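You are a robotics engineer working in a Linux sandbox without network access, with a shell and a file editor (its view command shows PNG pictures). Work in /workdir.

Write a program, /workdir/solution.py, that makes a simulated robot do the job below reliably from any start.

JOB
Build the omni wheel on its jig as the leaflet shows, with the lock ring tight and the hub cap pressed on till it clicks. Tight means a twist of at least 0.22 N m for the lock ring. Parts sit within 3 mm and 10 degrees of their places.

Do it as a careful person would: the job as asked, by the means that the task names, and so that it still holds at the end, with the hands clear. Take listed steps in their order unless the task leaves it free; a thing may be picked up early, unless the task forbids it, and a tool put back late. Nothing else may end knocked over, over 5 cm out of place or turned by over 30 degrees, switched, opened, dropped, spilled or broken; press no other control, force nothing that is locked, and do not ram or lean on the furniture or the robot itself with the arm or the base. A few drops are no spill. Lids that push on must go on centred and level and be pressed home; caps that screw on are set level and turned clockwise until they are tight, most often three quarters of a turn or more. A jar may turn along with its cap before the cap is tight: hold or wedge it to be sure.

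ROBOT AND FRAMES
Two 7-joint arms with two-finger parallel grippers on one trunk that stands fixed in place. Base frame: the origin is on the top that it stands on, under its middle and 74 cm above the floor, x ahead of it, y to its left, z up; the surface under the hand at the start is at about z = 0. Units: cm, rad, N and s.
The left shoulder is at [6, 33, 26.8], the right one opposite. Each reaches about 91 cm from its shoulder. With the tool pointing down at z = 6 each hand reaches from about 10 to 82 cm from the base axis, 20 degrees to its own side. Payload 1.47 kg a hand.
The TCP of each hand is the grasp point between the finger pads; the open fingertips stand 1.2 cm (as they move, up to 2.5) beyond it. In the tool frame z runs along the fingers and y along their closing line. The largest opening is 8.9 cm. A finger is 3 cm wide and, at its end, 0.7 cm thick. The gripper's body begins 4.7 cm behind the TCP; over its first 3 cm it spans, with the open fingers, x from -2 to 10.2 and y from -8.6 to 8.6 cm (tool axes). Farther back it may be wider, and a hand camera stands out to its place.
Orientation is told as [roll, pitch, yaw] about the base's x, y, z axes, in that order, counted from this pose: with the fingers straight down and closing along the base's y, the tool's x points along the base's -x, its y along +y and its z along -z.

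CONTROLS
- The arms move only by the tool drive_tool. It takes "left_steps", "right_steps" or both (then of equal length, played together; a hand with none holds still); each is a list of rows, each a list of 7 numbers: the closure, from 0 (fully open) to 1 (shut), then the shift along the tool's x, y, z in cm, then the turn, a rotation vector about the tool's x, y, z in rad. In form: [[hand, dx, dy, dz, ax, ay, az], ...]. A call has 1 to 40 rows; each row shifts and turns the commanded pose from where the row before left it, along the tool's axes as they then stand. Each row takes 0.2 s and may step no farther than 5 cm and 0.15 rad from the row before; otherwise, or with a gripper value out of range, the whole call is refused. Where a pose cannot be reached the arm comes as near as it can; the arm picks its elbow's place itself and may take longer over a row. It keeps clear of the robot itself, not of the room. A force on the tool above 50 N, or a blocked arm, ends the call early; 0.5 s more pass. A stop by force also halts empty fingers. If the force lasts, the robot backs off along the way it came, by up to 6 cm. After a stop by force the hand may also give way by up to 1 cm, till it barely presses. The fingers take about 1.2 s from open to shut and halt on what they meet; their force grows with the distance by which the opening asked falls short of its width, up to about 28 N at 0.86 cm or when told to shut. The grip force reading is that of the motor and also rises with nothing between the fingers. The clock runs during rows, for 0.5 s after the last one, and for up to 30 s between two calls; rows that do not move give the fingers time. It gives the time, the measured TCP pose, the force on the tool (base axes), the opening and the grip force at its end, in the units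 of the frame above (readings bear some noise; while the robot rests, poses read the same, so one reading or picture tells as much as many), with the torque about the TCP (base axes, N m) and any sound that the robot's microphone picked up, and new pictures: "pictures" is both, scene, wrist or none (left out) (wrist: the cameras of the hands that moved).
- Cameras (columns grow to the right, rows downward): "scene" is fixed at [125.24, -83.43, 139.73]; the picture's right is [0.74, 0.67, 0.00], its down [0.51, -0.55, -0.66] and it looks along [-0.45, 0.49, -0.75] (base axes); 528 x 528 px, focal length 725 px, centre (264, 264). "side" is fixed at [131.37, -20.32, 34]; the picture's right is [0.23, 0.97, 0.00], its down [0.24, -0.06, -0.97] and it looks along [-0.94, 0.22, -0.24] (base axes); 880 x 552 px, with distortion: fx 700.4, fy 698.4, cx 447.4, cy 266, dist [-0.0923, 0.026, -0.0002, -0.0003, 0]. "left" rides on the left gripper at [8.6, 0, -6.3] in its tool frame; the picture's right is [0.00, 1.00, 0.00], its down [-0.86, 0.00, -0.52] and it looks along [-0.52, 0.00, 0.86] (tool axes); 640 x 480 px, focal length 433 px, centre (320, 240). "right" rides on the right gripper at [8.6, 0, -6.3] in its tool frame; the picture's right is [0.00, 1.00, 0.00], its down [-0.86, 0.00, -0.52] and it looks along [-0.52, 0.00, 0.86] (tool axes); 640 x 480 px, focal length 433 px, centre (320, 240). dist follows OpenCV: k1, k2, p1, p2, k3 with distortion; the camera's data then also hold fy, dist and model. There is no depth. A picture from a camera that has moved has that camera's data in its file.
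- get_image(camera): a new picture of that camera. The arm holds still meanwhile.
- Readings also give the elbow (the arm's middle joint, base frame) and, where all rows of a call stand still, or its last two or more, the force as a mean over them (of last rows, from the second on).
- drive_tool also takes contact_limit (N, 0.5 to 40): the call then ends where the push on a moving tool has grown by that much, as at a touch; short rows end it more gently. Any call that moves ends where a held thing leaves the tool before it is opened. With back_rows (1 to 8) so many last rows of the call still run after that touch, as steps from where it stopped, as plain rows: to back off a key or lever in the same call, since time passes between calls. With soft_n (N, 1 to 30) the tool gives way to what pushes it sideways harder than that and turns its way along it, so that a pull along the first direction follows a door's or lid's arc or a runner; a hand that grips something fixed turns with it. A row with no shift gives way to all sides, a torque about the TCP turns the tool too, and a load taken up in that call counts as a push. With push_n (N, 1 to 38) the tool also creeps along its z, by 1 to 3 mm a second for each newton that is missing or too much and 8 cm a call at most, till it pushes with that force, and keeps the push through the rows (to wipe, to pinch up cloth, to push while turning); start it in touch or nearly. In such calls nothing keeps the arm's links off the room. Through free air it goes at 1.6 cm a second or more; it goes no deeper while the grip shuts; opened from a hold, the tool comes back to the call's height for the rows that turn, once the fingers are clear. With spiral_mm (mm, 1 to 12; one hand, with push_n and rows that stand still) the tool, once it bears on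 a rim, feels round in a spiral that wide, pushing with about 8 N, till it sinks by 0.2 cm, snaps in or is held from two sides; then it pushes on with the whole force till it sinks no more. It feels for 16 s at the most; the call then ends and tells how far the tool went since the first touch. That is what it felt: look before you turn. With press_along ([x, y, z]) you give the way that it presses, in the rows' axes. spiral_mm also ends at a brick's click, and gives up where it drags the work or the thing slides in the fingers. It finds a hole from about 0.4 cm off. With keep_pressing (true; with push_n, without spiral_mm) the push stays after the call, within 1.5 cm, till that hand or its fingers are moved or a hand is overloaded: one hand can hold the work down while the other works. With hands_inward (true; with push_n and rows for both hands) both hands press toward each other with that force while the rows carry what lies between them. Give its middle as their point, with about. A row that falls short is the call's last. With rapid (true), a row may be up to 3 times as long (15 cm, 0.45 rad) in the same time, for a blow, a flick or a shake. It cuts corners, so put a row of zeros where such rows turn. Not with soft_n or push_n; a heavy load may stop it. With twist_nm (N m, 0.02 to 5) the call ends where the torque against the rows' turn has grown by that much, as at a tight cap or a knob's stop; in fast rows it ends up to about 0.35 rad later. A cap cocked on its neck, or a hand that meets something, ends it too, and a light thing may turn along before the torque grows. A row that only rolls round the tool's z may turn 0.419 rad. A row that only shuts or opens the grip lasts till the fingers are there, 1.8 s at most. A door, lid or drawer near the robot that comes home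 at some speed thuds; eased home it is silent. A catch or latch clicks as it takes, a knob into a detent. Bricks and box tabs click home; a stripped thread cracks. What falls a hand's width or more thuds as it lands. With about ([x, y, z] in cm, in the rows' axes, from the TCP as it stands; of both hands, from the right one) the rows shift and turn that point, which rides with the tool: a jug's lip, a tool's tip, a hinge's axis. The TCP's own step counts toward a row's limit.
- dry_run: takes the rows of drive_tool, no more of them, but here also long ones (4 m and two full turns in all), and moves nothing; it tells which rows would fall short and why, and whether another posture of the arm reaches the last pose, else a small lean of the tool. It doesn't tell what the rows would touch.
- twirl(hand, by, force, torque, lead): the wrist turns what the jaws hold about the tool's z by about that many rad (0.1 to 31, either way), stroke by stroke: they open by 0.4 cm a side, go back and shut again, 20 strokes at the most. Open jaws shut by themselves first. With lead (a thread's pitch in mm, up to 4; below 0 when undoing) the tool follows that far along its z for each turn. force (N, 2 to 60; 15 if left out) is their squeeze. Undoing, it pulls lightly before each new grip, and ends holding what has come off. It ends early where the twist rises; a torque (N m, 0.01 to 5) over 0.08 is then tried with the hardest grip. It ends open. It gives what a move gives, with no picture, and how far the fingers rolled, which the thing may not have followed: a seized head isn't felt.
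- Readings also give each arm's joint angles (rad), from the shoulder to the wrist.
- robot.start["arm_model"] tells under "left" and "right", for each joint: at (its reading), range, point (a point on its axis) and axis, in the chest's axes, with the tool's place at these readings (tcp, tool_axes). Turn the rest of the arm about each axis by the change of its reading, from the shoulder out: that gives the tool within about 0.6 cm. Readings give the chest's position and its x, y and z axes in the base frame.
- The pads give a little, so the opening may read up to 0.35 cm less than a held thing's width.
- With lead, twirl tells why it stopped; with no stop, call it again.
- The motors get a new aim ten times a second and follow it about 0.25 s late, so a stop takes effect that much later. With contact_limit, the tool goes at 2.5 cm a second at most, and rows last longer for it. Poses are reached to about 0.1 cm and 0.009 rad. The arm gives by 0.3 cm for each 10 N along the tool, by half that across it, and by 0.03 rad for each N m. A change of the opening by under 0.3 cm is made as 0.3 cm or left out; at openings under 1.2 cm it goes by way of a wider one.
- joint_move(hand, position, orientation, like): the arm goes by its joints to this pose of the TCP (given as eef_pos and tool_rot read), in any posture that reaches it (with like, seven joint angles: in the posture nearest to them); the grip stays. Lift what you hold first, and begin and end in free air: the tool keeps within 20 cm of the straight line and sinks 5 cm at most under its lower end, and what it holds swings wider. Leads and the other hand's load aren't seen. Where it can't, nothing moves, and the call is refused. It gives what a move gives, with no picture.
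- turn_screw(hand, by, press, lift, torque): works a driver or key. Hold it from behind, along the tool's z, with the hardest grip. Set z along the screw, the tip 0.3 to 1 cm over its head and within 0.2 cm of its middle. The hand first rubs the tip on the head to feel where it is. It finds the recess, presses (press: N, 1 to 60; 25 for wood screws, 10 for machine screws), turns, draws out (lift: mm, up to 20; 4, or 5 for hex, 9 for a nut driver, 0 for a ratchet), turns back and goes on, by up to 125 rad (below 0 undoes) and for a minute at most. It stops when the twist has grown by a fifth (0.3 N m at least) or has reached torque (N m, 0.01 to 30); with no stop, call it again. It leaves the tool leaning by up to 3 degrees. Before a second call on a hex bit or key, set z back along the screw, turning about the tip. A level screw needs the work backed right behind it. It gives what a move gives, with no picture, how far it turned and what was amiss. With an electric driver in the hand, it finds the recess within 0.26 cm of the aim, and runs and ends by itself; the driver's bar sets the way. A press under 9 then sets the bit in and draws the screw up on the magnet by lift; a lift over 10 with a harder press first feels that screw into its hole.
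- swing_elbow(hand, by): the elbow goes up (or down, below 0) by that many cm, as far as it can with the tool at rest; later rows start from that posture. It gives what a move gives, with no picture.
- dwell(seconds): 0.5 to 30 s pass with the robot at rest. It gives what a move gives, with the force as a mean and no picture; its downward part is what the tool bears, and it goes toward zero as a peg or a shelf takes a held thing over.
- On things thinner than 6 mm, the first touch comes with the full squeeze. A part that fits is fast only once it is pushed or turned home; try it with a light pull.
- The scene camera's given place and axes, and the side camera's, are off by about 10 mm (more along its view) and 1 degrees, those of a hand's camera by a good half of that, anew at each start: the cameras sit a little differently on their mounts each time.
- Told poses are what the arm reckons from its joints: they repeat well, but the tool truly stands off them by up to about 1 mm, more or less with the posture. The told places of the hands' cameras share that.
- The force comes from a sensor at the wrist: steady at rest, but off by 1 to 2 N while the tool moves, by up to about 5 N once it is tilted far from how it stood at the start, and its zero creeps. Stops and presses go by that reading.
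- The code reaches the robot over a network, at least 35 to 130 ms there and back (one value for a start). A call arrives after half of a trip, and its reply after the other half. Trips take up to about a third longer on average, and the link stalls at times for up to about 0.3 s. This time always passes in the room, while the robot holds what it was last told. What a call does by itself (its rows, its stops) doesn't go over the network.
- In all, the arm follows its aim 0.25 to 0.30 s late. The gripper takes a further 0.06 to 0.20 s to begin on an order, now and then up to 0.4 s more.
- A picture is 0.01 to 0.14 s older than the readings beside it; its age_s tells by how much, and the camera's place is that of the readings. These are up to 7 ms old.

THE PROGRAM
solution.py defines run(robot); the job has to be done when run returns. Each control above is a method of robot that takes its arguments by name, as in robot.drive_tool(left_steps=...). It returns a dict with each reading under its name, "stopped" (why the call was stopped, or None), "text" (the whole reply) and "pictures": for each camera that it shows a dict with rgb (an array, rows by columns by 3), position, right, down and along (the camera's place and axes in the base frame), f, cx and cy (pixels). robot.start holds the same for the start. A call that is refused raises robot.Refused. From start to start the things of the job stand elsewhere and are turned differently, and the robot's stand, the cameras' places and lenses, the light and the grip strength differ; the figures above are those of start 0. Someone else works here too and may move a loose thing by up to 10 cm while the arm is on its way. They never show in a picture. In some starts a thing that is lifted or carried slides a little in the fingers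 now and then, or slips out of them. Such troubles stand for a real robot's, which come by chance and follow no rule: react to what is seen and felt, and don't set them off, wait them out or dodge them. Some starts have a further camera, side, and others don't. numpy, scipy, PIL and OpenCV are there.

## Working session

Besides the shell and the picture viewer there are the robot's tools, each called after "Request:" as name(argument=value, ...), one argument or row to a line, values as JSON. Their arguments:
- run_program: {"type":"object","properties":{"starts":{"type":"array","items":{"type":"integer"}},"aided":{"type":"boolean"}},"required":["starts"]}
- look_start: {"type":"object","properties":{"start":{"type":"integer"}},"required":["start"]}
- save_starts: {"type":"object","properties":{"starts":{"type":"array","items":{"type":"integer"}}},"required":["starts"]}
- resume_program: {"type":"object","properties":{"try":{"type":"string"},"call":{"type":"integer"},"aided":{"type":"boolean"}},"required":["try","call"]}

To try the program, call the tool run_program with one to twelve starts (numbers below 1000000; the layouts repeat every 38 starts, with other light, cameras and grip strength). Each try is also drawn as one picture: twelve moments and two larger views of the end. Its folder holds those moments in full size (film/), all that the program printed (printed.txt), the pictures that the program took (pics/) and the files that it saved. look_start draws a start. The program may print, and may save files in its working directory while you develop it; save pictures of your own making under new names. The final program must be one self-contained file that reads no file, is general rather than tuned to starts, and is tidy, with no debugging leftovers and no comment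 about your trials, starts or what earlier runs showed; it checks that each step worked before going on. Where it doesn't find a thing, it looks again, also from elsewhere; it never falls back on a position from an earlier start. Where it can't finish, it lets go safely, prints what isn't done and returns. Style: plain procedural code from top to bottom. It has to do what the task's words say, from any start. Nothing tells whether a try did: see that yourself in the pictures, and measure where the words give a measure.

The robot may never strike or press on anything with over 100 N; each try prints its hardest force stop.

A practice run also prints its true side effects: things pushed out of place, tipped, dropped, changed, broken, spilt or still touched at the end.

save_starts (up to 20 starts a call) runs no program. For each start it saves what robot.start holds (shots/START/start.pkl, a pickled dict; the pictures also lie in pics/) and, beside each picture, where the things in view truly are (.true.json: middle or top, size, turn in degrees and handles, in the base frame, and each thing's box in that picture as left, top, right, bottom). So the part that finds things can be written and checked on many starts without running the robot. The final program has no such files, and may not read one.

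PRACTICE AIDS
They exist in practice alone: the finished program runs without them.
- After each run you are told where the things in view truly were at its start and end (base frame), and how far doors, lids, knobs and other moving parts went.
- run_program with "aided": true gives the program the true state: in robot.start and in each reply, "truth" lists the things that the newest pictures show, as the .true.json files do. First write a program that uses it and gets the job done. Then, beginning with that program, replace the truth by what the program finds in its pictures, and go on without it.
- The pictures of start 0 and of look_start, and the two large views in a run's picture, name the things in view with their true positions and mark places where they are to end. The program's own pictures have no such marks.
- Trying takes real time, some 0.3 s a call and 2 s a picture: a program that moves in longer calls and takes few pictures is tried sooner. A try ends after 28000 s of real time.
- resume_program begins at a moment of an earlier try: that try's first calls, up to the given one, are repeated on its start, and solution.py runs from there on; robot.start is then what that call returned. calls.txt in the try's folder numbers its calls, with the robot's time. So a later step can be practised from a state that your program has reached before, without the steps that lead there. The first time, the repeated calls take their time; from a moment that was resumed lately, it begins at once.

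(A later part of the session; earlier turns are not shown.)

Request:
run_program(
  starts=[0,7,11,13],
  aided=true,
)

```text
start 0: the program ran to its end; ended at 730 s after 426 calls; force stops 0; side effects: none; picture: runs/025_start0/film.png
truly, at the start (base frame, cm): wheel hub middle [41.3, -13.4, 2.8], turned 65.0 degrees; grooved plate middle [24.0, -11.8, 0.5], turned -27.0 degrees; cover plate middle [18.3, 11.4, 0.7], turned -5.0 degrees; roller middle [66.2, 2.9, 2.4], turned -87.0 degrees; roller middle [74.2, 3.2, 2.4], turned 93.0 degrees; roller middle [65.9, 7.9, 2.4], turned -87.0 degrees; roller middle [73.9, 8.2, 2.4], turned 93.0 degrees; roller middle [65.7, 12.9, 2.4], turned -87.0 degrees; roller middle [73.7, 13.3, 2.4], turned -87.0 degrees; lock ring middle [32.8, 3.6, 0.6], turned 109.0 degrees; hub cap middle [71.5, -20.3, 0.8], turned -43.0 degrees; wheel leaflet middle [59.8, 34.2, 13.3], turned 0.0 degrees; roller board middle [69.9, 8.0, 0.7], turned 3.0 degrees
truly, at the end (base frame, cm): wheel hub middle [46.5, 3.4, 3.8], turned -139.0 degrees; grooved plate middle [24.0, -11.8, 0.5], turned -27.0 degrees; cover plate middle [18.3, 11.4, 0.7], turned -5.0 degrees; roller middle [66.2, 2.9, 2.4], turned -87.0 degrees; roller middle [74.2, 3.2, 2.4], turned 93.0 degrees; roller middle [65.9, 7.9, 2.4], turned -87.0 degrees; roller middle [73.9, 8.2, 2.4], turned 93.0 degrees; roller middle [65.7, 12.9, 2.4], turned -87.0 degrees; roller middle [73.7, 13.3, 2.4], turned -87.0 degrees; lock ring middle [32.8, 3.6, 0.6], turned 109.0 degrees; hub cap middle [71.5, -20.3, 0.8], turned -43.0 degrees; wheel leaflet middle [59.8, 34.2, 13.3], turned 0.0 degrees
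[50] hub: INJECTED r=4.6 fast=False
[109] hub: the grip is not right
[179] hub: the grip is not right
[218] hub: the grip is not right
[284] hub: it is not to be seen there
[286] hub: no hand reaches it
[329] hub: no hand reaches it
[334] hub: no hand reaches it
[362] hub: no hand reaches it
[381] hub: it is not where it seemed to be
[386] hub: it is not where it seemed to be
[425] Stopped: the hub could not be put on.
[426] Not put on: hub, grooved plate, roller, cover plate, lock ring, hub cap.

start 7: the program ran to its end; ended at 939 s after 613 calls; force stops 0; side effects: none; picture: runs/025_start7/film.png
truly, at the start (base frame, cm): wheel hub middle [28.2, -14.7, 2.8], turned 44.0 degrees; grooved plate middle [36.8, 10.7, 0.5], turned -68.0 degrees; cover plate middle [55.3, 27.6, 0.7], turned -130.0 degrees; roller middle [29.8, -29.2, 2.4], turned 159.0 degrees; roller middle [26.8, -36.6, 2.4], turned -21.0 degrees; roller middle [34.4, -31.0, 2.4], turned 159.0 degrees; roller middle [31.4, -38.5, 2.4], turned -21.0 degrees; roller middle [39.1, -32.9, 2.4], turned 159.0 degrees; roller middle [36.2, -40.3, 2.4], turned 159.0 degrees; lock ring middle [50.0, -24.4, 0.6], turned 150.0 degrees; hub cap middle [38.0, -18.5, 0.8], turned 60.0 degrees; wheel leaflet middle [68.8, -5.7, 13.3], turned -85.0 degrees; roller board middle [32.9, -34.8, 0.7], turned -111.0 degrees
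truly, at the end (base frame, cm): wheel hub middle [41.5, -5.0, 5.3], turned 31.0 degrees; grooved plate middle [41.5, -5.0, 4.2], turned 91.0 degrees; cover plate middle [41.6, -5.0, 5.3], turned 91.0 degrees; roller middle [46.1, -7.5, 4.3], turned 150.0 degrees; roller middle [41.4, 0.2, 4.3], turned -88.0 degrees; roller middle [41.6, -10.2, 4.3], turned 91.0 degrees; roller middle [36.9, -2.4, 4.3], turned -29.0 degrees; roller middle [46.0, -2.3, 4.3], turned -149.0 degrees; roller middle [37.0, -7.7, 4.3], turned 31.0 degrees; lock ring middle [27.0, -3.6, 0.6], turned -77.0 degrees; hub cap middle [41.5, -5.0, 8.2], turned 76.0 degrees; wheel leaflet middle [68.8, -5.7, 13.3], turned -85.0 degrees; roller board middle [32.8, -34.7, 0.7], turned -111.0 degrees
[91] grooved plate: INJECTED r=6.6 fast=False
[132] grooved plate: it slipped out of the fingers
[176] grooved plate: it has been moved
[459] cover plate: INJECTED r=5.6 fast=True
[572] lock ring: INJECTED r=4.3 fast=False
[613] The wheel is built.

start 11: the program ran to its end; ended at 485 s after 298 calls; force stops 0; side effects: none; picture: runs/025_start11/film.png
truly, at the start (base frame, cm): wheel hub middle [20.1, -33.0, 2.8], turned -158.0 degrees; grooved plate middle [29.0, 8.1, 0.5], turned 78.0 degrees; cover plate middle [20.8, -14.3, 0.7], turned -64.0 degrees; roller middle [21.7, -45.7, 2.4], turned 180.0 degrees; roller middle [21.6, -53.7, 2.4], turned 0.0 degrees; roller middle [26.7, -45.8, 2.4], turned 180.0 degrees; roller middle [26.6, -53.8, 2.4], turned 0.0 degrees; roller middle [31.7, -45.8, 2.4], turned 180.0 degrees; roller middle [31.7, -53.8, 2.4], turned 180.0 degrees; lock ring middle [28.2, -35.3, 0.6], turned -127.0 degrees; hub cap middle [42.8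, -47.0, 0.8], turned 72.0 degrees; wheel leaflet middle [64.6, -31.7, 13.3], turned -86.0 degrees; roller board middle [26.7, -49.8, 0.7], turned -90.0 degrees
truly, at the end (base frame, cm): wheel hub middle [37.7, -21.1, 4.5], turned -16.0 degrees; grooved plate middle [29.0, 8.1, 0.5], turned 78.0 degrees; cover plate middle [20.8, -14.3, 0.7], turned -64.0 degrees; roller middle [21.7, -45.7, 2.4], turned 180.0 degrees; roller middle [21.6, -53.7, 2.4], turned 0.0 degrees; roller middle [26.7, -45.8, 2.4], turned 180.0 degrees; roller middle [26.6, -53.8, 2.4], turned 0.0 degrees; roller middle [31.7, -45.8, 2.4], turned 180.0 degrees; roller middle [31.7, -53.8, 2.4], turned 180.0 degrees; lock ring middle [28.2, -35.3, 0.6], turned -127.0 degrees; hub cap middle [42.8, -47.0, 0.8], turned 72.0 degrees; wheel leaflet middle [64.6, -31.7, 13.3], turned -86.0 degrees; roller board middle [26.7, -49.8, 0.7], turned -90.0 degrees
[46] hub: no hand reaches it
[71] hub: INJECTED r=0.4 fast=False
[166] hub: it is not to be seen there
[166] hub: no hand reaches it
[166] hub: no hand reaches it
[176] hub: no hand reaches it
[181] hub: no hand reaches it
[198] hub: no hand reaches it
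[212] hub: no hand reaches it
[224] hub: no hand reaches it
[294] Stopped: the hub could not be put on.
[294] Not put on: hub, grooved plate, roller, cover plate, lock ring, hub cap.

start 13: the program ran to its end; ended at 976 s after 646 calls; force stops 0; side effects: none; picture: runs/025_start13/film.png
truly, at the start (base frame, cm): wheel hub middle [28.6, 14.6, 2.8], turned -74.0 degrees; grooved plate middle [0.5, 17.2, 0.5], turned 30.0 degrees; cover plate middle [27.9, 32.4, 0.7], turned -48.0 degrees; roller middle [50.9, -29.3, 2.4], turned -104.0 degrees; roller middle [58.6, -31.4, 2.4], turned 76.0 degrees; roller middle [52.2, -24.4, 2.4], turned -104.0 degrees; roller middle [59.9, -26.5, 2.4], turned 76.0 degrees; roller middle [53.4, -19.6, 2.4], turned -104.0 degrees; roller middle [61.2, -21.6, 2.4], turned -104.0 degrees; lock ring middle [28.1, -34.5, 0.6], turned 7.0 degrees; hub cap middle [43.9, 1.9, 0.8], turned -40.0 degrees; wheel leaflet middle [57.1, 10.9, 13.3], turned -43.0 degrees; roller board middle [56.0, -25.5, 0.7], turned -14.0 degrees
truly, at the end (base frame, cm): 
[349] cover plate: INJECTED r=3.6 fast=True
[437] LIE
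[551] lock ring: the thread doesn't take it this way up
[587] hub cap: INJECTED r=7.8 fast=False
[646] The wheel is built.
```

```bash
cd /workdir; grep -n -A200 'INJECTED' runs/025_start0/log.txt | cut -c1-230 | head -70; echo; grep -A40 'lock ring: INJECTED' runs/025_start7/log.txt | cut -c1-230
```

```text
14:[50 t=94 r=95] !! hub: INJECTED r=4.6 fast=False
15-[61 t=110 r=105]   fit judge hub [14, 15, 16] (49.98 6.44 2.81 y12.3 t3.9) 0.20   err 3.48 3.04 1.81 yaw -29 
16-[61 t=110 r=105] judge hub False None
17-[73 t=123 r=118] hunt hub 0.54 mid [60.68  1.76  1.4 ] tilt 113 truth [([46.5, 3.4, 3.8], 0)]
18-[73 t=123 r=120] polish hub [17, 18, 19] 0.27 mid [59.54  3.04  1.19] tilt 169 truth [([46.5, 3.4, 3.8], 0)]
19-[83 t=143 r=134] hunt hub 0.42 mid [60.32  3.23  1.33] tilt 108 truth [([46.5, 3.4, 3.8], 0)]
20-[83 t=143 r=135] polish hub [20, 21, 22] 0.28 mid [61.7   3.49  0.95] tilt 107 truth [([46.5, 3.4, 3.8], 0)]
21-[94 t=161 r=151] hunt hub 0.44 mid [46.48  2.75  3.84] tilt 9 truth [([46.5, 3.4, 3.8], 0)]
22-[94 t=161 r=152] polish hub [23, 24, 25] 0.77 mid [46.47  3.36  3.73] tilt 0 truth [([46.5, 3.4, 3.8], 0)]
23-[104 t=179 r=168] hunt hub 0.43 mid [46.75  2.53  2.4 ] tilt 137 truth [([46.5, 3.4, 3.8], 0)]
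24-[104 t=179 r=169] polish hub [26, 27, 28] 0.69 mid [46.45  3.36 -0.73] tilt 180 truth [([46.5, 3.4, 3.8], 0)]
25-[104 t=179 r=169] examine hub mid [46.45  3.36  2.8 ] tilt 180 truth [([46.5, 3.4, 3.8], 0)]
26-[104 t=179 r=169] plan_grip hub (46.45 3.36 5.60 y-35.8 t0.2) right lean 2.64 direct True q [0.59 0.8  0.01 1.34 0.27 1.42 0.51]
27-[109 t=195 r=177] !! hub: the grip is not right
28-[122 t=211 r=193] hunt hub 0.54 mid [60.66  1.7   1.39] tilt 113 truth [([46.5, 3.4, 3.8], 0)]
29-[122 t=211 r=194] polish hub [29, 30, 31] 0.38 mid [62.32  1.89  0.99] tilt 148 truth [([46.5, 3.4, 3.8], 0)]
30-[132 t=231 r=209] hunt hub 0.36 mid [60.37  3.36  1.3 ] tilt 108 truth [([46.5, 3.4, 3.8], 0)]
31-[132 t=231 r=210] polish hub [32, 33, 34] 0.26 mid [61.5   3.86  1.39] tilt 109 truth [([46.5, 3.4, 3.8], 0)]
32-[143 t=250 r=227] hunt hub 0.50 mid [61.82  1.05  1.53] tilt 117 truth [([46.5, 3.4, 3.8], 0)]
33-[143 t=250 r=228] polish hub [35, 36, 37] 0.38 mid [62.82  1.77  1.1 ] tilt 149 truth [([46.5, 3.4, 3.8], 0)]
34-[153 t=268 r=244] hunt hub 0.36 mid [61.31  2.09  1.37] tilt 112 truth [([46.5, 3.4, 3.8], 0)]
35-[153 t=268 r=245] polish hub [38, 39, 40] 0.21 mid [60.7   1.65  1.24] tilt 139 truth [([46.5, 3.4, 3.8], 0)]
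36-[164 t=286 r=263] hunt hub 0.43 mid [46.45  2.56  3.51] tilt 10 truth [([46.5, 3.4, 3.8], 0)]
37-[164 t=286 r=264] polish hub [41, 42, 43] 0.75 mid [46.45  3.37  3.73] tilt 1 truth [([46.5, 3.4, 3.8], 0)]
38-[174 t=305 r=280] hunt hub 0.46 mid [46.65  2.42  2.44] tilt 140 truth [([46.5, 3.4, 3.8], 0)]
39-[174 t=305 r=281] polish hub [44, 45, 46] 0.72 mid [46.4   3.35 -0.74] tilt 179 truth [([46.5, 3.4, 3.8], 0)]
40-[174 t=305 r=281] examine hub mid [46.4   3.35  2.81] tilt 179 truth [([46.5, 3.4, 3.8], 0)]
41-[174 t=305 r=281] plan_grip hub (46.45 3.36 5.61 y-21.3 t1.1) right lean 2.65 direct True q [ 0.8   0.9  -0.02  1.16 -0.11  1.57 -0.23]
42-[179 t=322 r=290] !! hub: the grip is not right
43-[192 t=339 r=307] hunt hub 0.54 mid [60.18  2.95  1.36] tilt 109 truth [([46.5, 3.4, 3.8], 0)]
44-[192 t=339 r=308] polish hub [47, 48, 49] 0.28 mid [61.05  2.04  0.14] tilt 150 truth [([46.5, 3.4, 3.8], 0)]
45-[202 t=357 r=324] hunt hub 0.41 mid [44.28  1.95  1.43] tilt 103 truth [([46.5, 3.4, 3.8], 0)]
46-[202 t=357 r=325] polish hub [50, 51, 52] 0.38 mid [44.24  2.84  0.76] tilt 73 truth [([46.5, 3.4, 3.8], 0)]
47-[212 t=374 r=342] hunt hub 0.37 mid [46.67  2.58  2.53] tilt 139 truth [([46.5, 3.4, 3.8], 0)]
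48-[212 t=374 r=343] polish hub [53, 54, 55] 0.71 mid [46.41  3.47 -0.76] tilt 178 truth [([46.5, 3.4, 3.8], 0)]
49-[212 t=374 r=343] examine hub mid [46.41  3.47  2.82] tilt 178 truth [([46.5, 3.4, 3.8], 0)]
50-[212 t=374 r=343] plan_grip hub (46.47 3.37 5.62 y-41.9 t2.4) right lean 2.62 direct True q [ 0.8   0.9  -0.02  1.16 -0.11  1.57 -0.23]
51-[218 t=392 r=354] !! hub: the grip is not right
52-[231 t=408 r=370] hunt hub 0.57 mid [60.63  1.91  1.42] tilt 110 truth [([46.5, 3.4, 3.8], 0)]
53-[231 t=408 r=371] polish hub [56, 57, 58] 0.25 mid [60.88  2.95  0.15] tilt 70 truth [([46.5, 3.4, 3.8], 0)]
54-[241 t=426 r=386] hunt hub 0.49 mid [46.44  2.65  2.39] tilt 135 truth [([46.5, 3.4, 3.8], 0)]
55-[241 t=426 r=388] polish hub [59, 60, 61] 0.69 mid [46.18  3.35 -0.62] tilt 176 truth [([46.5, 3.4, 3.8], 0)]
56-[251 t=444 r=405] hunt hub 0.36 mid [46.58  2.49  2.41] tilt 142 truth [([46.5, 3.4, 3.8], 0)]
57-[251 t=444 r=406] polish hub [62, 63, 64] 0.35 mid [46.42  2.77  2.11] tilt 149 truth [([46.5, 3.4, 3.8], 0)]
58-[263 t=462 r=425] hunt hub 0.55 mid [60.64  1.86  1.4 ] tilt 113 truth [([46.5, 3.4, 3.8], 0)]
59-[263 t=462 r=426] polish hub [65, 66, 67] 0.22 mid [61.01  2.    0.61] tilt 144 truth [([46.5, 3.4, 3.8], 0)]
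60-[273 t=482 r=445] hunt hub 0.40 mid [60.39  3.05  1.32] tilt 108 truth [([46.5, 3.4, 3.8], 0)]
61-[273 t=482 r=446] polish hub [68, 69, 70] 0.19 mid [60.27  4.21  0.99] tilt 66 truth [([46.5, 3.4, 3.8], 0)]
62-[284 t=500 r=466] hunt hub 0.44 mid [61.65  1.07  1.62] tilt 119 truth [([46.5, 3.4, 3.8], 0)]
63-[284 t=500 r=468] polish hub [71, 72, 73] 0.36 mid [62.84  2.04  0.29] tilt 148 truth [([46.5, 3.4, 3.8], 0)]
64-[284 t=500 r=468] !! hub: it is not to be seen there
65-[286 t=500 r=482] !! hub: no hand reaches it
66-[329 t=566 r=553] !! hub: no hand reaches it
67-[334 t=577 r=566] !! hub: no hand reaches it
68-[362 t=626 r=619] !! hub: no hand reaches it
69-[376 t=650 r=640] plan_grip hub (24.27 -43.10 0.00 y0.0 t0.0) right lean -0.10 direct True q [-0.5  -0.45 -0.    3.07 -0.    0.62  0.02]
70-[381 t=660 r=646] !! hub: it is not where it seemed to be
71-[381 t=660 r=647] plan_grip hub (2.73 -60.65 0.00 y0.0 t0.0) right lean 0.20 direct True q [-1.62 -0.14 -0.15  2.81  0.22  0.62 -2.48]
72-[386 t=668 r=652] !! hub: it is not where it seemed to be
73-[425 t=726 r=718] !! Stopped: the hub could not be put on.
74-[426 t=730 r=721] !! Not put on: hub, grooved plate, roller, cover plate, lock ring, hub cap.
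75-[426 t=730 r=721] end

[572 t=889 r=719] !! lock ring: INJECTED r=4.3 fast=False
[583 t=904 r=730]   fit judge lock ring [124, 125, 126] (41.47 -5.22 6.03 y91.0 t8.6) 0.36   err 14.47 -1.62 6.03 tilt 180 
[583 t=904 r=730] judge lock ring True [-0.11  0.09  0.03  0.1   0.11 -0.  ]
[583 t=904 r=730] mount =========== lock ring done
[585 t=904 r=734] plan_grip hub cap (37.55 -17.68 0.00 y0.0 t0.0) right lean -0.00 direct True q [ 0.45  0.05 -0.    2.68  0.    0.41  2.02]
[589 t=911 r=738]   fit locate hub cap [129] (37.97 -18.70 0.00 y0.0 t0.0) 0.99   err -0.03 -0.20 0.00 
[589 t=911 r=738] plan_grip hub cap (37.97 -18.70 0.00 y0.0 t0.0) right lean -0.00 direct True q [ 0.42  0.05 -0.    2.68  0.    0.41  1.99]
[594 t=916 r=741]   fit take hub cap [129, 130] (37.96 -18.69 -0.01 y0.0 t0.0) 0.97   err -0.04 -0.19 -0.01 
[594 t=916 r=741]   fit take hub cap [130] (37.95 -18.69 0.00 y0.0 t0.0) 1.00   err -0.05 -0.19 0.00 
[599 t=922 r=746]   fit take hub cap [131] (37.93 -18.68 0.00 y0.0 t0.0) 0.96   err -0.07 -0.18 0.00 
[599 t=922 r=746]   fit seen_in_hand hub cap [131] (37.93 -18.72 0.04 y-0.0 t0.1) 0.99   err -0.07 -0.22 0.04 
[599 t=922 r=746]   fit seen_in_hand hub cap [131] (37.93 -18.72 0.04 y-0.0 t0.1) 0.97   err -0.07 -0.22 0.04 
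[603 t=927 r=750]   fit seen_in_hand hub cap [132] (41.50 -5.32 12.19 y16.1 t1.3) 0.96   err 0.00 -0.22 0.09 
[603 t=927 r=750]   fit seen_in_hand hub cap [132] (41.50 -5.33 12.19 y16.0 t1.3) 0.97   err 0.00 -0.23 0.09 
[603 t=927 r=750] check_load [ 0.01  0.   -0.01  0.    0.   -0.  ] w 2.81
[603 t=927 r=750]   fit remeasure lock ring [132] (41.58 -5.09 6.00 y91.0 t0.0) 0.36   err 14.58 -1.49 6.00 tilt 180 
[606 t=929 r=753]   fit seen_in_hand hub cap [133] (41.64 -5.33 9.07 y16.0 t2.4) 0.87   err 0.14 -0.43 0.27 
[606 t=929 r=753]   fit seen_in_hand hub cap [133] (41.64 -5.32 9.06 y16.0 t2.2) 0.87   err 0.14 -0.42 0.26 
[606 t=929 r=753] check_load [-0.02 -0.   -0.05  0.    0.   -0.  ] w 2.81
[608 t=932 r=756] bring (41.58 -5.09 8.00 y16.0 t0.0) part (41.56 -5.13 7.59 y16.0 t0.2) q [ 0.52  0.12  0.14  2.28 -0.02  0.74  1.97]
[609 t=934 r=762]     drive_tool {'push_n': 10} (41.61 -5.12 10.27 y-74.0 t0.2) F [-3.8, -4.7, 9.6] T [-0.07, 0.12, -0.02] heard: snap
[612 t=938 r=767] let_go (41.56 -5.13 7.36 y15.9 t0.2) up 1.00 tool (41.67 -5.11 16.28 y-74.0 t0.0)
[612 t=938 r=767] mount =========== hub cap done
[613 t=939 r=767] !! The wheel is built.
[613 t=939 r=767] end
```

View /workdir/runs/025_start13/film.png

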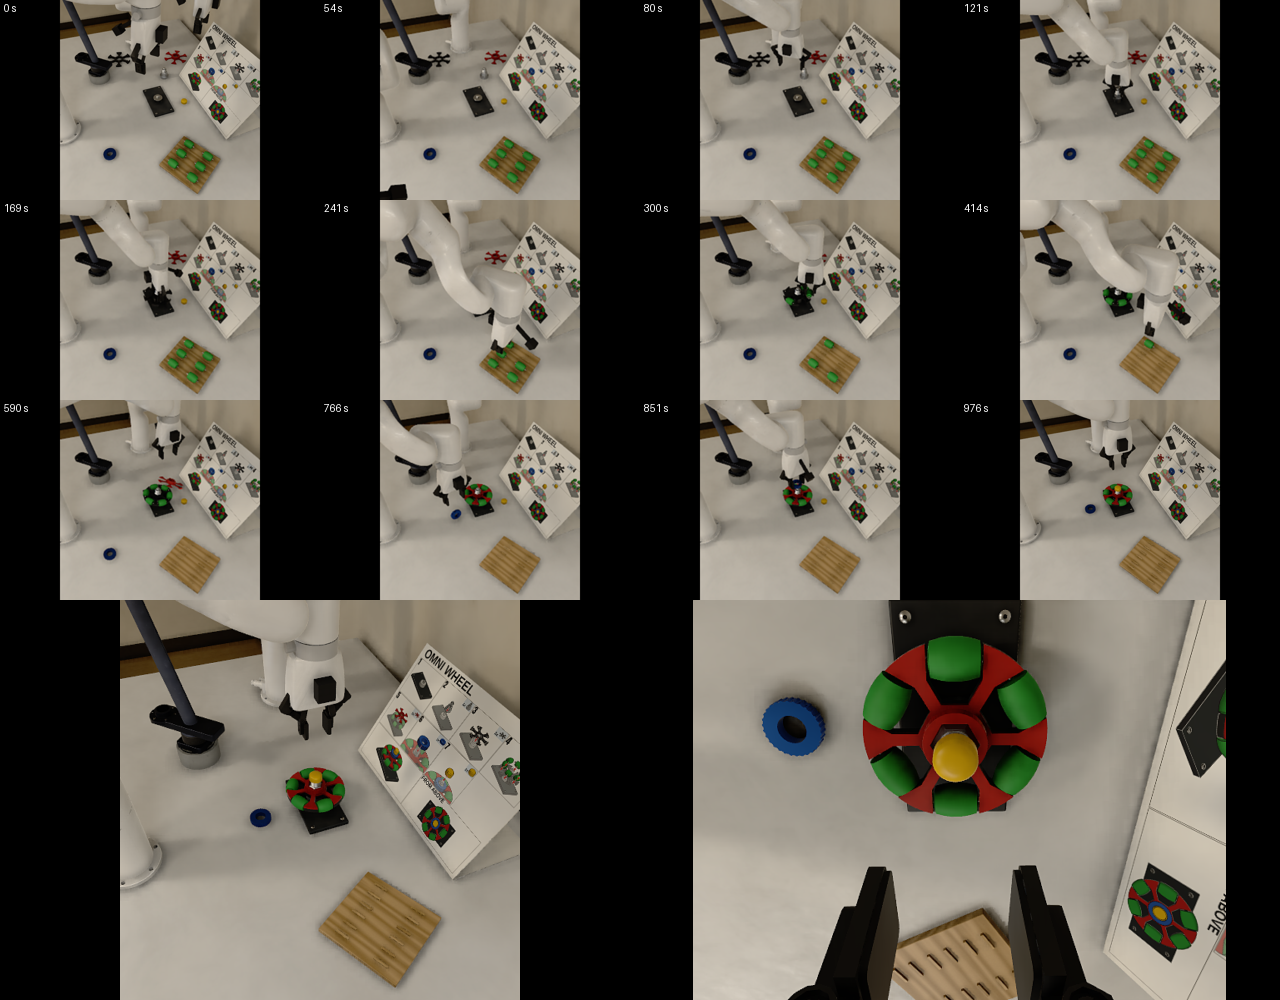

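```bash
cd /workdir; grep -A100 'cover plate: INJECTED' runs/025_start13/log.txt | grep -v 'fit seen_in_hand\|fit take' | cut -c1-230
```

```text
[349 t=539 r=509] !! cover plate: INJECTED r=3.6 fast=True
[360 t=554 r=519]   fit judge cover plate [78, 79, 80] (33.05 -2.63 5.10 y134.2 t2.1) 0.09   err -1.55 -11.43 6.20 yaw 5 tilt 27 
[360 t=554 r=519] judge cover plate False None
[370 t=565 r=532] hunt cover plate 0.90 mid [34.62  8.81  3.18] tilt 28 truth [([34.6, 8.8, 3.4], 27)]
[370 t=565 r=533] polish cover plate [81, 82, 83] 0.97 mid [34.63  8.78  3.27] tilt 27 truth [([34.6, 8.8, 3.4], 27)]
[380 t=583 r=547] hunt cover plate 0.95 mid [34.69  8.69  3.27] tilt 28 truth [([34.6, 8.8, 3.4], 27)]
[380 t=583 r=548] polish cover plate [84, 85, 86] 0.93 mid [34.69  8.69  3.32] tilt 28 truth [([34.6, 8.8, 3.4], 27)]
[380 t=583 r=548] examine cover plate mid [34.69  8.69  3.45] tilt 28 truth [([34.6, 8.8, 3.4], 27)]
[380 t=583 r=549] plan_grip cover plate (34.60 8.38 2.83 y9.3 t27.5) right lean -0.00 direct True q [ 1.03  0.74 -0.    1.47 -0.12  1.4  -2.27]
[390 t=610 r=568]     drive_tool {'contact_limit': 3} (19.79 11.05 2.93 y179.9 t0.2) F [0.4, 0.6, -0.3] T [-0.07, 0.05, -0.02] stopped in row 10 (right hand): touch
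[392 t=613 r=570] let_go (19.82 11.09 0.02 y0.0 t0.1) up 1.00 tool (19.78 10.99 11.94 y179.9 t0.2)
[402 t=625 r=579]   fit remeasure grooved plate [87, 88, 89] (32.86 -2.51 3.70 y134.7 t0.0) 0.35   err 0.06 -0.01 0.00 yaw -0 
[402 t=625 r=579]   fit remeasure grooved plate [87, 88, 89] (32.86 -2.51 3.70 y134.6 t0.0) 0.34   err 0.06 -0.01 0.00 yaw -0 
[402 t=625 r=579]   fit remeasure grooved plate [87, 88, 89] (32.86 -2.51 3.70 y134.7 t0.0) 0.34   err 0.06 -0.01 0.00 yaw -0 
[402 t=625 r=579]   fit remeasure grooved plate [87, 88, 89] (32.85 -2.50 3.70 y140.0 t0.0) 0.23   err 0.05 -0.00 0.00 yaw 5 
[402 t=625 r=579]   fit remeasure grooved plate [87, 88, 89] (32.89 -2.53 3.70 y128.9 t0.0) 0.21   err 0.09 -0.03 0.00 yaw -6 
[402 t=625 r=579]   fit judge roller [87, 88, 89] (29.23 1.16 4.27 y-135.6 t1.2) 0.71   err 0.03 -0.04 -0.03 yaw -1 
[402 t=625 r=579] judge ('roller', 0) True [ 0.01  0.04 -0.03  0.   -0.02 -0.  ]
[402 t=625 r=579]   fit judge roller [87, 88, 89] (27.83 -4.00 4.22 y-75.6 t1.5) 0.95   err 0.03 -0.10 -0.08 yaw 0 
[402 t=625 r=579] judge ('roller', 1) True [ 0.17 -0.04 -0.08  0.    0.03 -0.  ]
[402 t=625 r=579]   fit judge roller [87, 88, 89] (31.54 -7.64 4.23 y-14.3 t1.8) 0.87   err 0.04 -0.14 -0.07 yaw -0 
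[402 t=625 r=579] judge ('roller', 2) True [ 0.08 -0.1  -0.07 -0.   -0.03  0.02]
[402 t=625 r=579]   fit judge roller [87, 88, 89] (36.53 -6.28 4.20 y45.2 t1.3) 0.82   err 0.03 -0.08 -0.10 yaw 0 
[402 t=625 r=579] judge ('roller', 3) True [-0.04 -0.06 -0.1   0.   -0.02  0.01]
[402 t=625 r=579]   fit judge roller [87, 88, 89] (37.91 -1.26 4.23 y105.2 t0.7) 0.85   err 0.01 -0.06 -0.07 yaw 0 
[402 t=625 r=579] judge ('roller', 4) True [-0.07  0.   -0.07 -0.    0.01  0.01]
[402 t=625 r=579]   fit judge roller [87, 88, 89] (34.31 2.42 4.22 y165.3 t0.5) 0.84   err 0.01 -0.08 -0.08 yaw 0 
[402 t=625 r=579] judge ('roller', 5) True [-0.1   0.06 -0.08 -0.   -0.01  0.01]
[402 t=625 r=580] plan_grip cover plate (19.82 11.09 0.00 y0.0 t0.0) right lean 0.00 direct True q [ 1.27  0.32 -0.    2.28  0.    0.54  1.27]
[406 t=630 r=583]   fit locate cover plate [90] (19.88 11.05 0.00 y-0.1 t0.0) 0.97   err 0.08 -0.05 0.00 yaw -0 
[406 t=630 r=583] plan_grip cover plate (19.88 11.05 0.00 y-0.1 t0.0) right lean 0.00 direct True q [ 1.27  0.32 -0.    2.28  0.    0.54  1.27]
[420 t=645 r=594] check_load [-0.    0.01 -0.    0.    0.   -0.  ] w 4.29
[420 t=645 r=594]   fit remeasure grooved plate [93] (32.84 -2.51 3.70 y135.0 t0.0) 0.31   err 0.04 -0.01 0.00 yaw -0 
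[420 t=645 r=594]   fit remeasure grooved plate [93] (32.84 -2.51 3.70 y135.5 t0.0) 0.33   err 0.04 -0.01 0.00 yaw 0 
[420 t=645 r=594]   fit remeasure grooved plate [93] (32.84 -2.51 3.70 y135.4 t0.0) 0.33   err 0.04 -0.01 0.00 yaw 0 
[420 t=645 r=594]   fit remeasure grooved plate [93] (32.83 -2.52 3.70 y140.2 t0.0) 0.26   err 0.03 -0.02 0.00 yaw 5 
[420 t=645 r=594]   fit remeasure grooved plate [93] (32.83 -2.53 3.70 y128.4 t0.0) 0.27   err 0.03 -0.03 0.00 yaw -7 
[423 t=648 r=597] check_load [-0.    0.02 -0.05  0.    0.   -0.  ] w 4.29
[425 t=653 r=602]     drive_tool {'contact_limit': 4} (32.86 -2.52 7.51 y15.1 t0.2) F [0.8, 0.6, 0.3] T [-0.06, 0.1, -0.01] stopped in row 19 (right hand): touch
[425 t=653 r=602] bring (32.84 -2.51 4.60 y15.0 t0.0) part (32.84 -2.49 4.56 y14.9 t0.1) q [ 0.83  0.06  0.02  2.47 -0.01  0.62  0.59]
[427 t=656 r=604] let_go (32.84 -2.49 4.56 y14.9 t0.1) up 1.00 tool (32.84 -2.56 13.58 y15.0 t0.1)
[437 t=669 r=612]   fit judge cover plate [95, 96, 97] (32.82 -2.56 4.53 y134.9 t0.2) 0.80   err 0.02 -0.06 -0.07 yaw -0 
[437 t=669 r=612] judge cover plate True [-0.03  0.05 -0.07 -0.   -0.   -0.  ]
[437 t=669 r=612] mount =========== cover plate done
[437 t=669 r=612] !! LIE
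[448 t=682 r=623] hunt lock ring 0.76 mid [ 28.07 -34.49   0.45] tilt 0 truth [([28.1, -34.5, 0.6], 0)]
[448 t=682 r=624] polish lock ring [98, 99, 100] 1.00 mid [ 28.05 -34.49   0.38] tilt 0 truth [([28.1, -34.5, 0.6], 0)]
[458 t=698 r=637] hunt lock ring 0.92 mid [ 28.06 -34.5    0.44] tilt 0 truth [([28.1, -34.5, 0.6], 0)]
[458 t=698 r=637] polish lock ring [101, 102, 103] 1.00 mid [ 28.05 -34.5    0.43] tilt 1 truth [([28.1, -34.5, 0.6], 0)]
[458 t=698 r=637] examine lock ring mid [ 28.05 -34.5    0.58] tilt 179 truth [([28.1, -34.5, 0.6], 0)]
[458 t=698 r=637] plan_grip lock ring (28.05 -34.49 1.14 y100.8 t0.6) right lean 2.64 direct True q [ 0.12  0.02 -0.17  2.69 -0.02  0.93 -0.03]
[470 t=728 r=660]     drive_tool {'contact_limit': 3} (30.74 -15.95 2.49 y150.2 t60.3) F [0.6, 0.4, 0.9] T [-0.1, 0.16, 0.08] stopped in row 9 (right hand): touch
[472 t=731 r=662] let_go (29.17 -15.07 2.48 y-120.7 t89.3) up -0.01 tool (30.71 -15.94 11.49 y150.2 t60.1)
[484 t=746 r=674] hunt lock ring 0.61 mid [ 28.48 -15.03   2.08] tilt 84 truth [([28.6, -15.0, 2.3], 90)]
[484 t=746 r=675] polish lock ring [104, 105, 106] 0.88 mid [ 28.62 -15.09   2.14] tilt 90 truth [([28.6, -15.0, 2.3], 90)]
[494 t=761 r=688] hunt lock ring 0.86 mid [ 28.56 -15.09   2.19] tilt 93 truth [([28.6, -15.0, 2.3], 90)]
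[494 t=761 r=688] polish lock ring [107, 108, 109] 1.00 mid [ 28.59 -15.1    2.19] tilt 90 truth [([28.6, -15.0, 2.3], 90)]
[494 t=761 r=688] examine lock ring mid [ 28.59 -15.1    2.26] tilt 90 truth [([28.6, -15.0, 2.3], 90)]
[494 t=761 r=689] plan_grip lock ring (29.08 -15.38 2.26 y60.0 t89.7) right lean 1.57 direct True q [ 0.67 -0.18  0.    2.89  0.    0.43 -1.95]
[505 t=786 r=710]     drive_tool {'contact_limit': 3} (25.73 -13.77 2.52 y150.2 t59.9) F [0.7, 0.7, 0.6] T [-0.08, 0.14, 0.09] stopped in row 10 (right hand): touch
[507 t=789 r=712] let_go (24.70 -13.16 1.20 y60.3 t29.9) up 0.87 tool (25.70 -13.83 11.50 y150.2 t59.8)
[518 t=803 r=724] hunt lock ring 0.79 mid [ 24.47 -13.05   0.46] tilt 1 truth [([24.5, -13.0, 0.6], 180)]
[518 t=803 r=725] polish lock ring [110, 111, 112] 1.00 mid [ 24.47 -13.03   0.37] tilt 2 truth [([24.5, -13.0, 0.6], 180)]
[528 t=819 r=737] hunt lock ring 0.94 mid [ 24.47 -13.07   0.45] tilt 180 truth [([24.5, -13.0, 0.6], 180)]
[528 t=819 r=737] polish lock ring [113, 114, 115] 0.99 mid [ 24.47 -13.05   0.43] tilt 179 truth [([24.5, -13.0, 0.6], 180)]
[528 t=819 r=737] examine lock ring mid [ 24.47 -13.05   0.59] tilt 1 truth [([24.5, -13.0, 0.6], 180)]
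[528 t=819 r=738] plan_grip lock ring (24.47 -13.05 0.00 y21.4 t0.0) right lean 0.00 direct True q [ 0.82 -0.17  0.    2.95  0.    0.36  0.45]
[532 t=827 r=743]   fit locate lock ring [116] (24.56 -13.01 0.00 y0.0 t0.0) 0.92   err 0.06 -0.01 0.00 tilt 180 
[532 t=827 r=744] plan_grip lock ring (24.56 -13.01 0.00 y0.0 t0.0) right lean 0.00 direct True q [ 0.82 -0.17  0.    2.95  0.    0.36  1.35]
[546 t=843 r=758] check_load [ 0.01  0.02  0.04  0.    0.   -0.  ] w 4.44
[546 t=843 r=758]   fit remeasure cover plate [119] (32.88 -2.57 4.60 y134.9 t0.0) 0.78   err 0.08 -0.07 0.00 yaw -0 
[546 t=843 r=758]   fit remeasure cover plate [119] (32.88 -2.57 4.60 y135.0 t0.0) 0.76   err 0.08 -0.07 0.00 yaw -0 
[546 t=843 r=758]   fit remeasure cover plate [119] (32.88 -2.57 4.60 y134.9 t0.0) 0.77   err 0.08 -0.07 0.00 yaw -0 
[546 t=843 r=758]   fit remeasure cover plate [119] (32.88 -2.57 4.60 y135.0 t0.0) 0.75   err 0.08 -0.07 0.00 yaw -0 
[546 t=843 r=758]   fit remeasure cover plate [119] (32.88 -2.57 4.60 y134.9 t0.0) 0.78   err 0.08 -0.07 0.00 yaw -0 
[549 t=846 r=760] check_load [ 0.    0.01  0.01  0.    0.   -0.  ] w 4.44
[551 t=849 r=766] !! lock ring: the thread doesn't take it this way up
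[557 t=858 r=780]     drive_tool {'contact_limit': 3} (24.15 -12.19 2.59 y-30.2 t0.2) F [-0.4, 1.2, -0.2] T [-0.17, 0.0, -0.02] stopped in row 10 (right hand): touch
[559 t=861 r=782] let_go (24.15 -12.18 1.11 y179.8 t0.2) up -1.00 tool (24.11 -12.22 11.62 y-30.2 t0.3)
[569 t=874 r=794]   fit judge lock ring [121, 122, 123] (32.83 -2.63 6.04 y134.9 t2.5) 0.43  
[569 t=874 r=794] judge lock ring True [-0.01  0.07  0.04  0.01  0.04  0.  ]
[569 t=874 r=794] mount =========== lock ring done
[569 t=874 r=794] plan_grip hub cap (43.09 1.02 0.00 y0.0 t0.0) right lean -0.00 direct True q [ 0.74  0.43  0.    2.11 -0.    0.61 -2.4 ]
```

```bash
cd /workdir; grep -A40 'hub: INJECTED' runs/025_start11/log.txt | grep -v 'fit seen_in_hand\|fit take' | cut -c1-200; echo;  grep -A32 'plate: INJECTED' runs/025_start7/log.txt | grep -v 'fit seen_in_hand\|fit take' | cut -c1-200
```

```text
[71 t=140 r=133] !! hub: INJECTED r=0.4 fast=False
[82 t=158 r=144]   fit judge hub [17, 18, 19] (36.54 -25.00 2.49 y83.9 t1.1) 0.19   err -1.16 -3.90 1.49 yaw -20 tilt 29 
[82 t=158 r=144] judge hub False None
[93 t=173 r=158] hunt hub 0.50 mid [ 23.08 -40.44   1.33] tilt 108 truth [([37.7, -21.1, 4.5], 29)]
[93 t=173 r=159] polish hub [20, 21, 22] 0.49 mid [ 22.12 -43.39  -0.43] tilt 116 truth [([37.7, -21.1, 4.5], 29)]
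[103 t=190 r=174] hunt hub 0.21 mid [ 35.63 -56.94   2.56] tilt 149 truth [([37.7, -21.1, 4.5], 29)]
[103 t=190 r=175] polish hub [23, 24, 25] 0.37 mid [ 35.17 -57.03   3.25] tilt 134 truth [([37.7, -21.1, 4.5], 29)]
[121 t=226 r=201] hunt hub 0.35 mid [ 33.11 -57.08   1.34] tilt 111 truth [([37.7, -21.1, 4.5], 29)]
[121 t=226 r=202] polish hub [27, 28, 29] 0.28 mid [ 32.52 -56.34   0.42] tilt 53 truth [([37.7, -21.1, 4.5], 29)]
[131 t=243 r=217] hunt hub 0.58 mid [ 23.4  -40.86   1.34] tilt 108 truth [([37.7, -21.1, 4.5], 29)]
[131 t=243 r=218] polish hub [30, 31, 32] 0.39 mid [ 23.28 -40.99   1.56] tilt 67 truth [([37.7, -21.1, 4.5], 29)]
[142 t=262 r=235] hunt hub 0.58 mid [ 11.51 -34.52   1.4 ] tilt 104 truth [([37.7, -21.1, 4.5], 29)]
[142 t=262 r=236] polish hub [33, 34, 35] 0.52 mid [  9.77 -33.44   1.05] tilt 152 truth [([37.7, -21.1, 4.5], 29)]
[145 t=271 r=240] refused right [-1.81 -0.82 -0.05  2.96  0.02  1.4   0.39] [-2.47 -0.74 -0.02  2.97  0.05  1.5   0.1 ] [ 0.45  0.2  -0.05  1.79  0.02  1.15 -1.61]
[149 t=275 r=243] refused right [-2.29 -0.75 -0.08  2.97  0.02  1.48  0.18] [-2.47 -0.74 -0.02  2.97  0.05  1.5   0.1 ] [ 0.45  0.2  -0.05  1.8   0.02  1.15 -1.61]
[159 t=285 r=250] refused right [ 0.37 -1.19 -0.03  2.94  0.02  1.56 -0.14] [ 0.89 -1.21 -0.    3.03 -0.06  1.61 -0.21] [ 0.45  0.2  -0.05  1.79  0.02  1.15 -1.61]
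[162 t=288 r=251] refused right [ 0.76 -1.21 -0.01  3.01 -0.04  1.6  -0.19] [ 0.89 -1.21 -0.    3.03 -0.06  1.61 -0.21] [ 0.45  0.2  -0.05  1.79  0.01  1.15 -1.61]
[166 t=291 r=258] hunt hub 0.34 mid [  3.21 -48.61   9.51] tilt 118 truth [([37.7, -21.1, 4.5], 29)]
[166 t=291 r=259] polish hub [36, 37, 38] 0.43 mid [  3.73 -49.38  10.89] tilt 149 truth [([37.7, -21.1, 4.5], 29)]
[166 t=291 r=259] !! hub: it is not to be seen there
[166 t=291 r=264] !! hub: no hand reaches it
[166 t=291 r=269] !! hub: no hand reaches it
[176 t=315 r=294] !! hub: no hand reaches it
[181 t=326 r=309] !! hub: no hand reaches it
[198 t=352 r=343] !! hub: no hand reaches it
[212 t=374 r=370] !! hub: no hand reaches it
[224 t=393 r=392] !! hub: no hand reaches it
[294 t=484 r=507] !! Stopped: the hub could not be put on.
[294 t=484 r=507] !! Not put on: hub, grooved plate, roller, cover plate, lock ring, hub cap.
[294 t=484 r=507] end

[91 t=161 r=138] !! grooved plate: INJECTED r=6.6 fast=False
[102 t=179 r=149]   fit judge grooved plate [22, 23, 24] (41.52 -4.75 3.86 y89.5 t7.7) 0.06   err -7.98 5.25 4.16 yaw 28 tilt 6 
[102 t=179 r=149] judge grooved plate False None
[113 t=193 r=163] hunt grooved plate 0.69 mid [49.35 -9.87  0.58] tilt 2 truth [([49.5, -10.0, 1.1], 6)]
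[113 t=193 r=164] polish grooved plate [25, 26, 27] 0.56 mid [49.44 -9.89  0.99] tilt 6 truth [([49.5, -10.0, 1.1], 6)]
[123 t=214 r=180] hunt grooved plate 0.72 mid [49.41 -9.92  0.87] tilt 5 truth [([49.5, -10.0, 1.1], 6)]
[123 t=214 r=181] polish grooved plate [28, 29, 30] 0.57 mid [49.44 -9.92  1.01] tilt 6 truth [([49.5, -10.0, 1.1], 6)]
[123 t=214 r=181] examine grooved plate mid [49.44 -9.92  1.11] tilt 6 truth [([49.5, -10.0, 1.1], 6)]
[123 t=214 r=181] plan_grip grooved plate (49.39 -9.92 0.66 y62.7 t6.2) left lean 0.00 direct True q [0.73 0.78 0.03 1.49 0.07 0.95 2.33]
[132 t=238 r=198]     drive_tool {} (26.57 -5.46 5.92 y60.2 t0.3) F [0.9, 0.2, 0.2] T [-0.03, 0.12, 0.0] stopped in row 3 (left hand): the held thing left the tool
[132 t=238 r=198] !! grooved plate: it slipped out of the fingers
[147 t=262 r=217] hunt grooved plate 0.74 mid [27.97 -6.04  0.34] tilt 0 truth [([27.9, -6.1, 0.5], 0)]
[147 t=262 r=218] polish grooved plate [31, 32, 33] 0.85 mid [27.96 -6.09  0.36] tilt 0 truth [([27.9, -6.1, 0.5], 0)]
[157 t=282 r=234] hunt grooved plate 0.90 mid [27.95 -6.07  0.33] tilt 0 truth [([27.9, -6.1, 0.5], 0)]
[157 t=282 r=235] polish grooved plate [34, 35, 36] 0.86 mid [27.94 -6.09  0.36] tilt 0 truth [([27.9, -6.1, 0.5], 0)]
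[157 t=282 r=235] examine grooved plate mid [27.94 -6.09  0.47] tilt 0 truth [([27.9, -6.1, 0.5], 0)]
[167 t=302 r=246]   fit judge hub [37, 38, 39] (41.46 -4.93 2.42 y89.8 t0.1) 0.76   err -0.04 0.07 -0.08 yaw -0 
[167 t=302 r=246] judge hub True [-0.    0.02 -0.08  0.    0.   -0.01]
[167 t=302 r=246] plan_grip grooved plate (27.94 -6.09 0.00 y35.9 t0.0) left lean -0.00 direct True q [ 1.06  0.31 -0.    2.33  0.    0.5   0.11]
[171 t=306 r=250]   fit locate grooved plate [40] (27.96 -6.13 0.00 y35.8 t0.0) 0.83   err 0.06 -0.03 0.00 yaw -0 
[171 t=306 r=250] plan_grip grooved plate (27.96 -6.13 0.00 y35.8 t0.0) left lean 0.00 direct True q [ 1.06  0.31  0.    2.33 -0.    0.5   1.16]
[176 t=314 r=256] !! grooved plate: it has been moved
[178 t=318 r=258] plan_grip grooved plate (27.72 -14.99 0.00 y40.1 t0.0) left lean -0.00 direct True q [ 1.15  0.5  -0.    2.01 -0.    0.63  0.28]
[182 t=322 r=262]   fit locate grooved plate [42] (27.15 -15.28 0.00 y35.7 t0.0) 0.84   err 0.05 0.02 0.00 yaw -0 
[182 t=322 r=262] plan_grip grooved plate (27.15 -15.28 0.00 y35.7 t0.0) left lean 0.00 direct True q [ 1.16  0.5   0.    2.01 -0.    0.63  2.3 ]
--
[459 t=710 r=582] !! cover plate: INJECTED r=5.6 fast=True
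[470 t=728 r=592]   fit judge cover plate [101, 102, 103] (41.34 -5.18 5.18 y91.2 t2.4) 0.07   err -2.46 10.42 6.18 yaw 15 tilt 28 
[470 t=728 r=592] judge cover plate False None
[482 t=744 r=604] hunt cover plate 0.89 mid [ 43.7  -15.59   3.5 ] tilt 29 truth [([43.8, -15.6, 3.6], 28)]
[482 t=744 r=605] polish cover plate [104, 105, 106] 0.87 mid [ 43.73 -15.59   3.5 ] tilt 28 truth [([43.8, -15.6, 3.6], 28)]
[492 t=763 r=619] hunt cover plate 0.93 mid [ 43.73 -15.56   3.5 ] tilt 28 truth [([43.8, -15.6, 3.6], 28)]
[492 t=763 r=620] polish cover plate [107, 108, 109] 0.85 mid [ 43.72 -15.57   3.51] tilt 28 truth [([43.8, -15.6, 3.6], 28)]
[492 t=763 r=620] examine cover plate mid [ 43.72 -15.57   3.62] tilt 28 truth [([43.8, -15.6, 3.6], 28)]
[492 t=763 r=620] plan_grip cover plate (43.61 -15.26 3.00 y19.1 t28.3) right lean 0.00 direct True q [-0.26  0.23  0.48  2.39  0.61  0.72 -0.62]
[506 t=798 r=644]     drive_tool {'contact_limit': 3} (24.49 -6.03 3.01 y60.0 t0.1) F [0.3, -0.7, 0.2] T [0.12, 0.02, 0.01] stopped in row 10 (right hand): touch
[508 t=801 r=646] let_go (24.49 -6.05 0.07 y59.8 t0.1) up 1.00 tool (24.39 -6.12 12.09 y60.0 t0.2)
[518 t=816 r=655]   fit remeasure grooved plate [110, 111, 112] (41.54 -5.09 3.70 y91.2 t0.0) 0.31   err 0.04 -0.09 0.00 yaw 0 
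[518 t=816 r=655]   fit remeasure grooved plate [110, 111, 112] (41.54 -5.09 3.70 y91.2 t0.0) 0.31   err 0.04 -0.09 0.00 yaw 0 
[518 t=816 r=655]   fit remeasure grooved plate [110, 111, 112] (41.54 -5.09 3.70 y91.2 t0.0) 0.31   err 0.04 -0.09 0.00 yaw 0 
[518 t=816 r=655]   fit remeasure grooved plate [110, 111, 112] (41.54 -5.09 3.70 y95.8 t0.0) 0.22   err 0.04 -0.09 0.00 yaw 5 
[518 t=816 r=655]   fit remeasure grooved plate [110, 111, 112] (41.53 -5.09 3.70 y85.6 t0.0) 0.22   err 0.03 -0.09 0.00 yaw -5 
[518 t=816 r=655]   fit judge roller [110, 111, 112] (41.40 0.13 4.23 y-179.6 t1.0) 0.78   err -0.00 -0.07 -0.07 yaw -2 
[518 t=816 r=655] judge ('roller', 0) True [ 0.03 -0.02 -0.07  0.    0.02 -0.01]
[518 t=816 r=655]   fit judge roller [110, 111, 112] (36.93 -2.47 4.22 y-118.5 t2.5) 0.91   err 0.03 -0.07 -0.08 yaw 1 
[518 t=816 r=655] judge ('roller', 1) True [-0.07 -0.1  -0.08 -0.   -0.04  0.01]
[518 t=816 r=655]   fit judge roller [110, 111, 112] (37.05 -7.77 4.23 y-59.8 t0.2) 0.89   err -0.05 -0.07 -0.07 yaw -1 
[518 t=816 r=655] judge ('roller', 2) True [-0.03 -0.03 -0.07  0.    0.   -0.02]
[518 t=816 r=655]   fit judge roller [110, 111, 112] (41.56 -10.34 4.24 y1.9 t0.1) 0.76   err -0.04 -0.14 -0.06 yaw 1 
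[518 t=816 r=655] judge ('roller', 3) True [-0.08 -0.06 -0.06  0.   -0.    0.01]
[518 t=816 r=655]   fit judge roller [110, 111, 112] (46.11 -7.59 4.24 y59.3 t1.7) 0.95   err 0.01 -0.09 -0.06 yaw -1 
[518 t=816 r=655] judge ('roller', 4) True [ 0.01 -0.01 -0.06  0.    0.03 -0.03]
[518 t=816 r=655]   fit judge roller [110, 111, 112] (46.05 -2.44 4.20 y121.7 t1.9) 0.88   err 0.05 -0.14 -0.10 yaw 1 
[518 t=816 r=655] judge ('roller', 5) True [-0.07 -0.03 -0.1   0.   -0.03  0.01]
[518 t=816 r=655] plan_grip cover plate (24.49 -6.05 0.00 y59.8 t0.0) right lean -0.00 direct True q [ 0.97 -0.02 -0.    2.76 -0.    0.4   2.02]
[522 t=820 r=659]   fit locate cover plate [113] (24.50 -6.13 0.00 y59.3 t0.0) 0.98   err 0.00 -0.13 0.00 yaw -1 
[522 t=820 r=659] plan_grip cover plate (24.50 -6.13 0.00 y59.3 t0.0) right lean -0.00 direct True q [ 0.97 -0.02  0.    2.77  0.    0.4   2.03]
```

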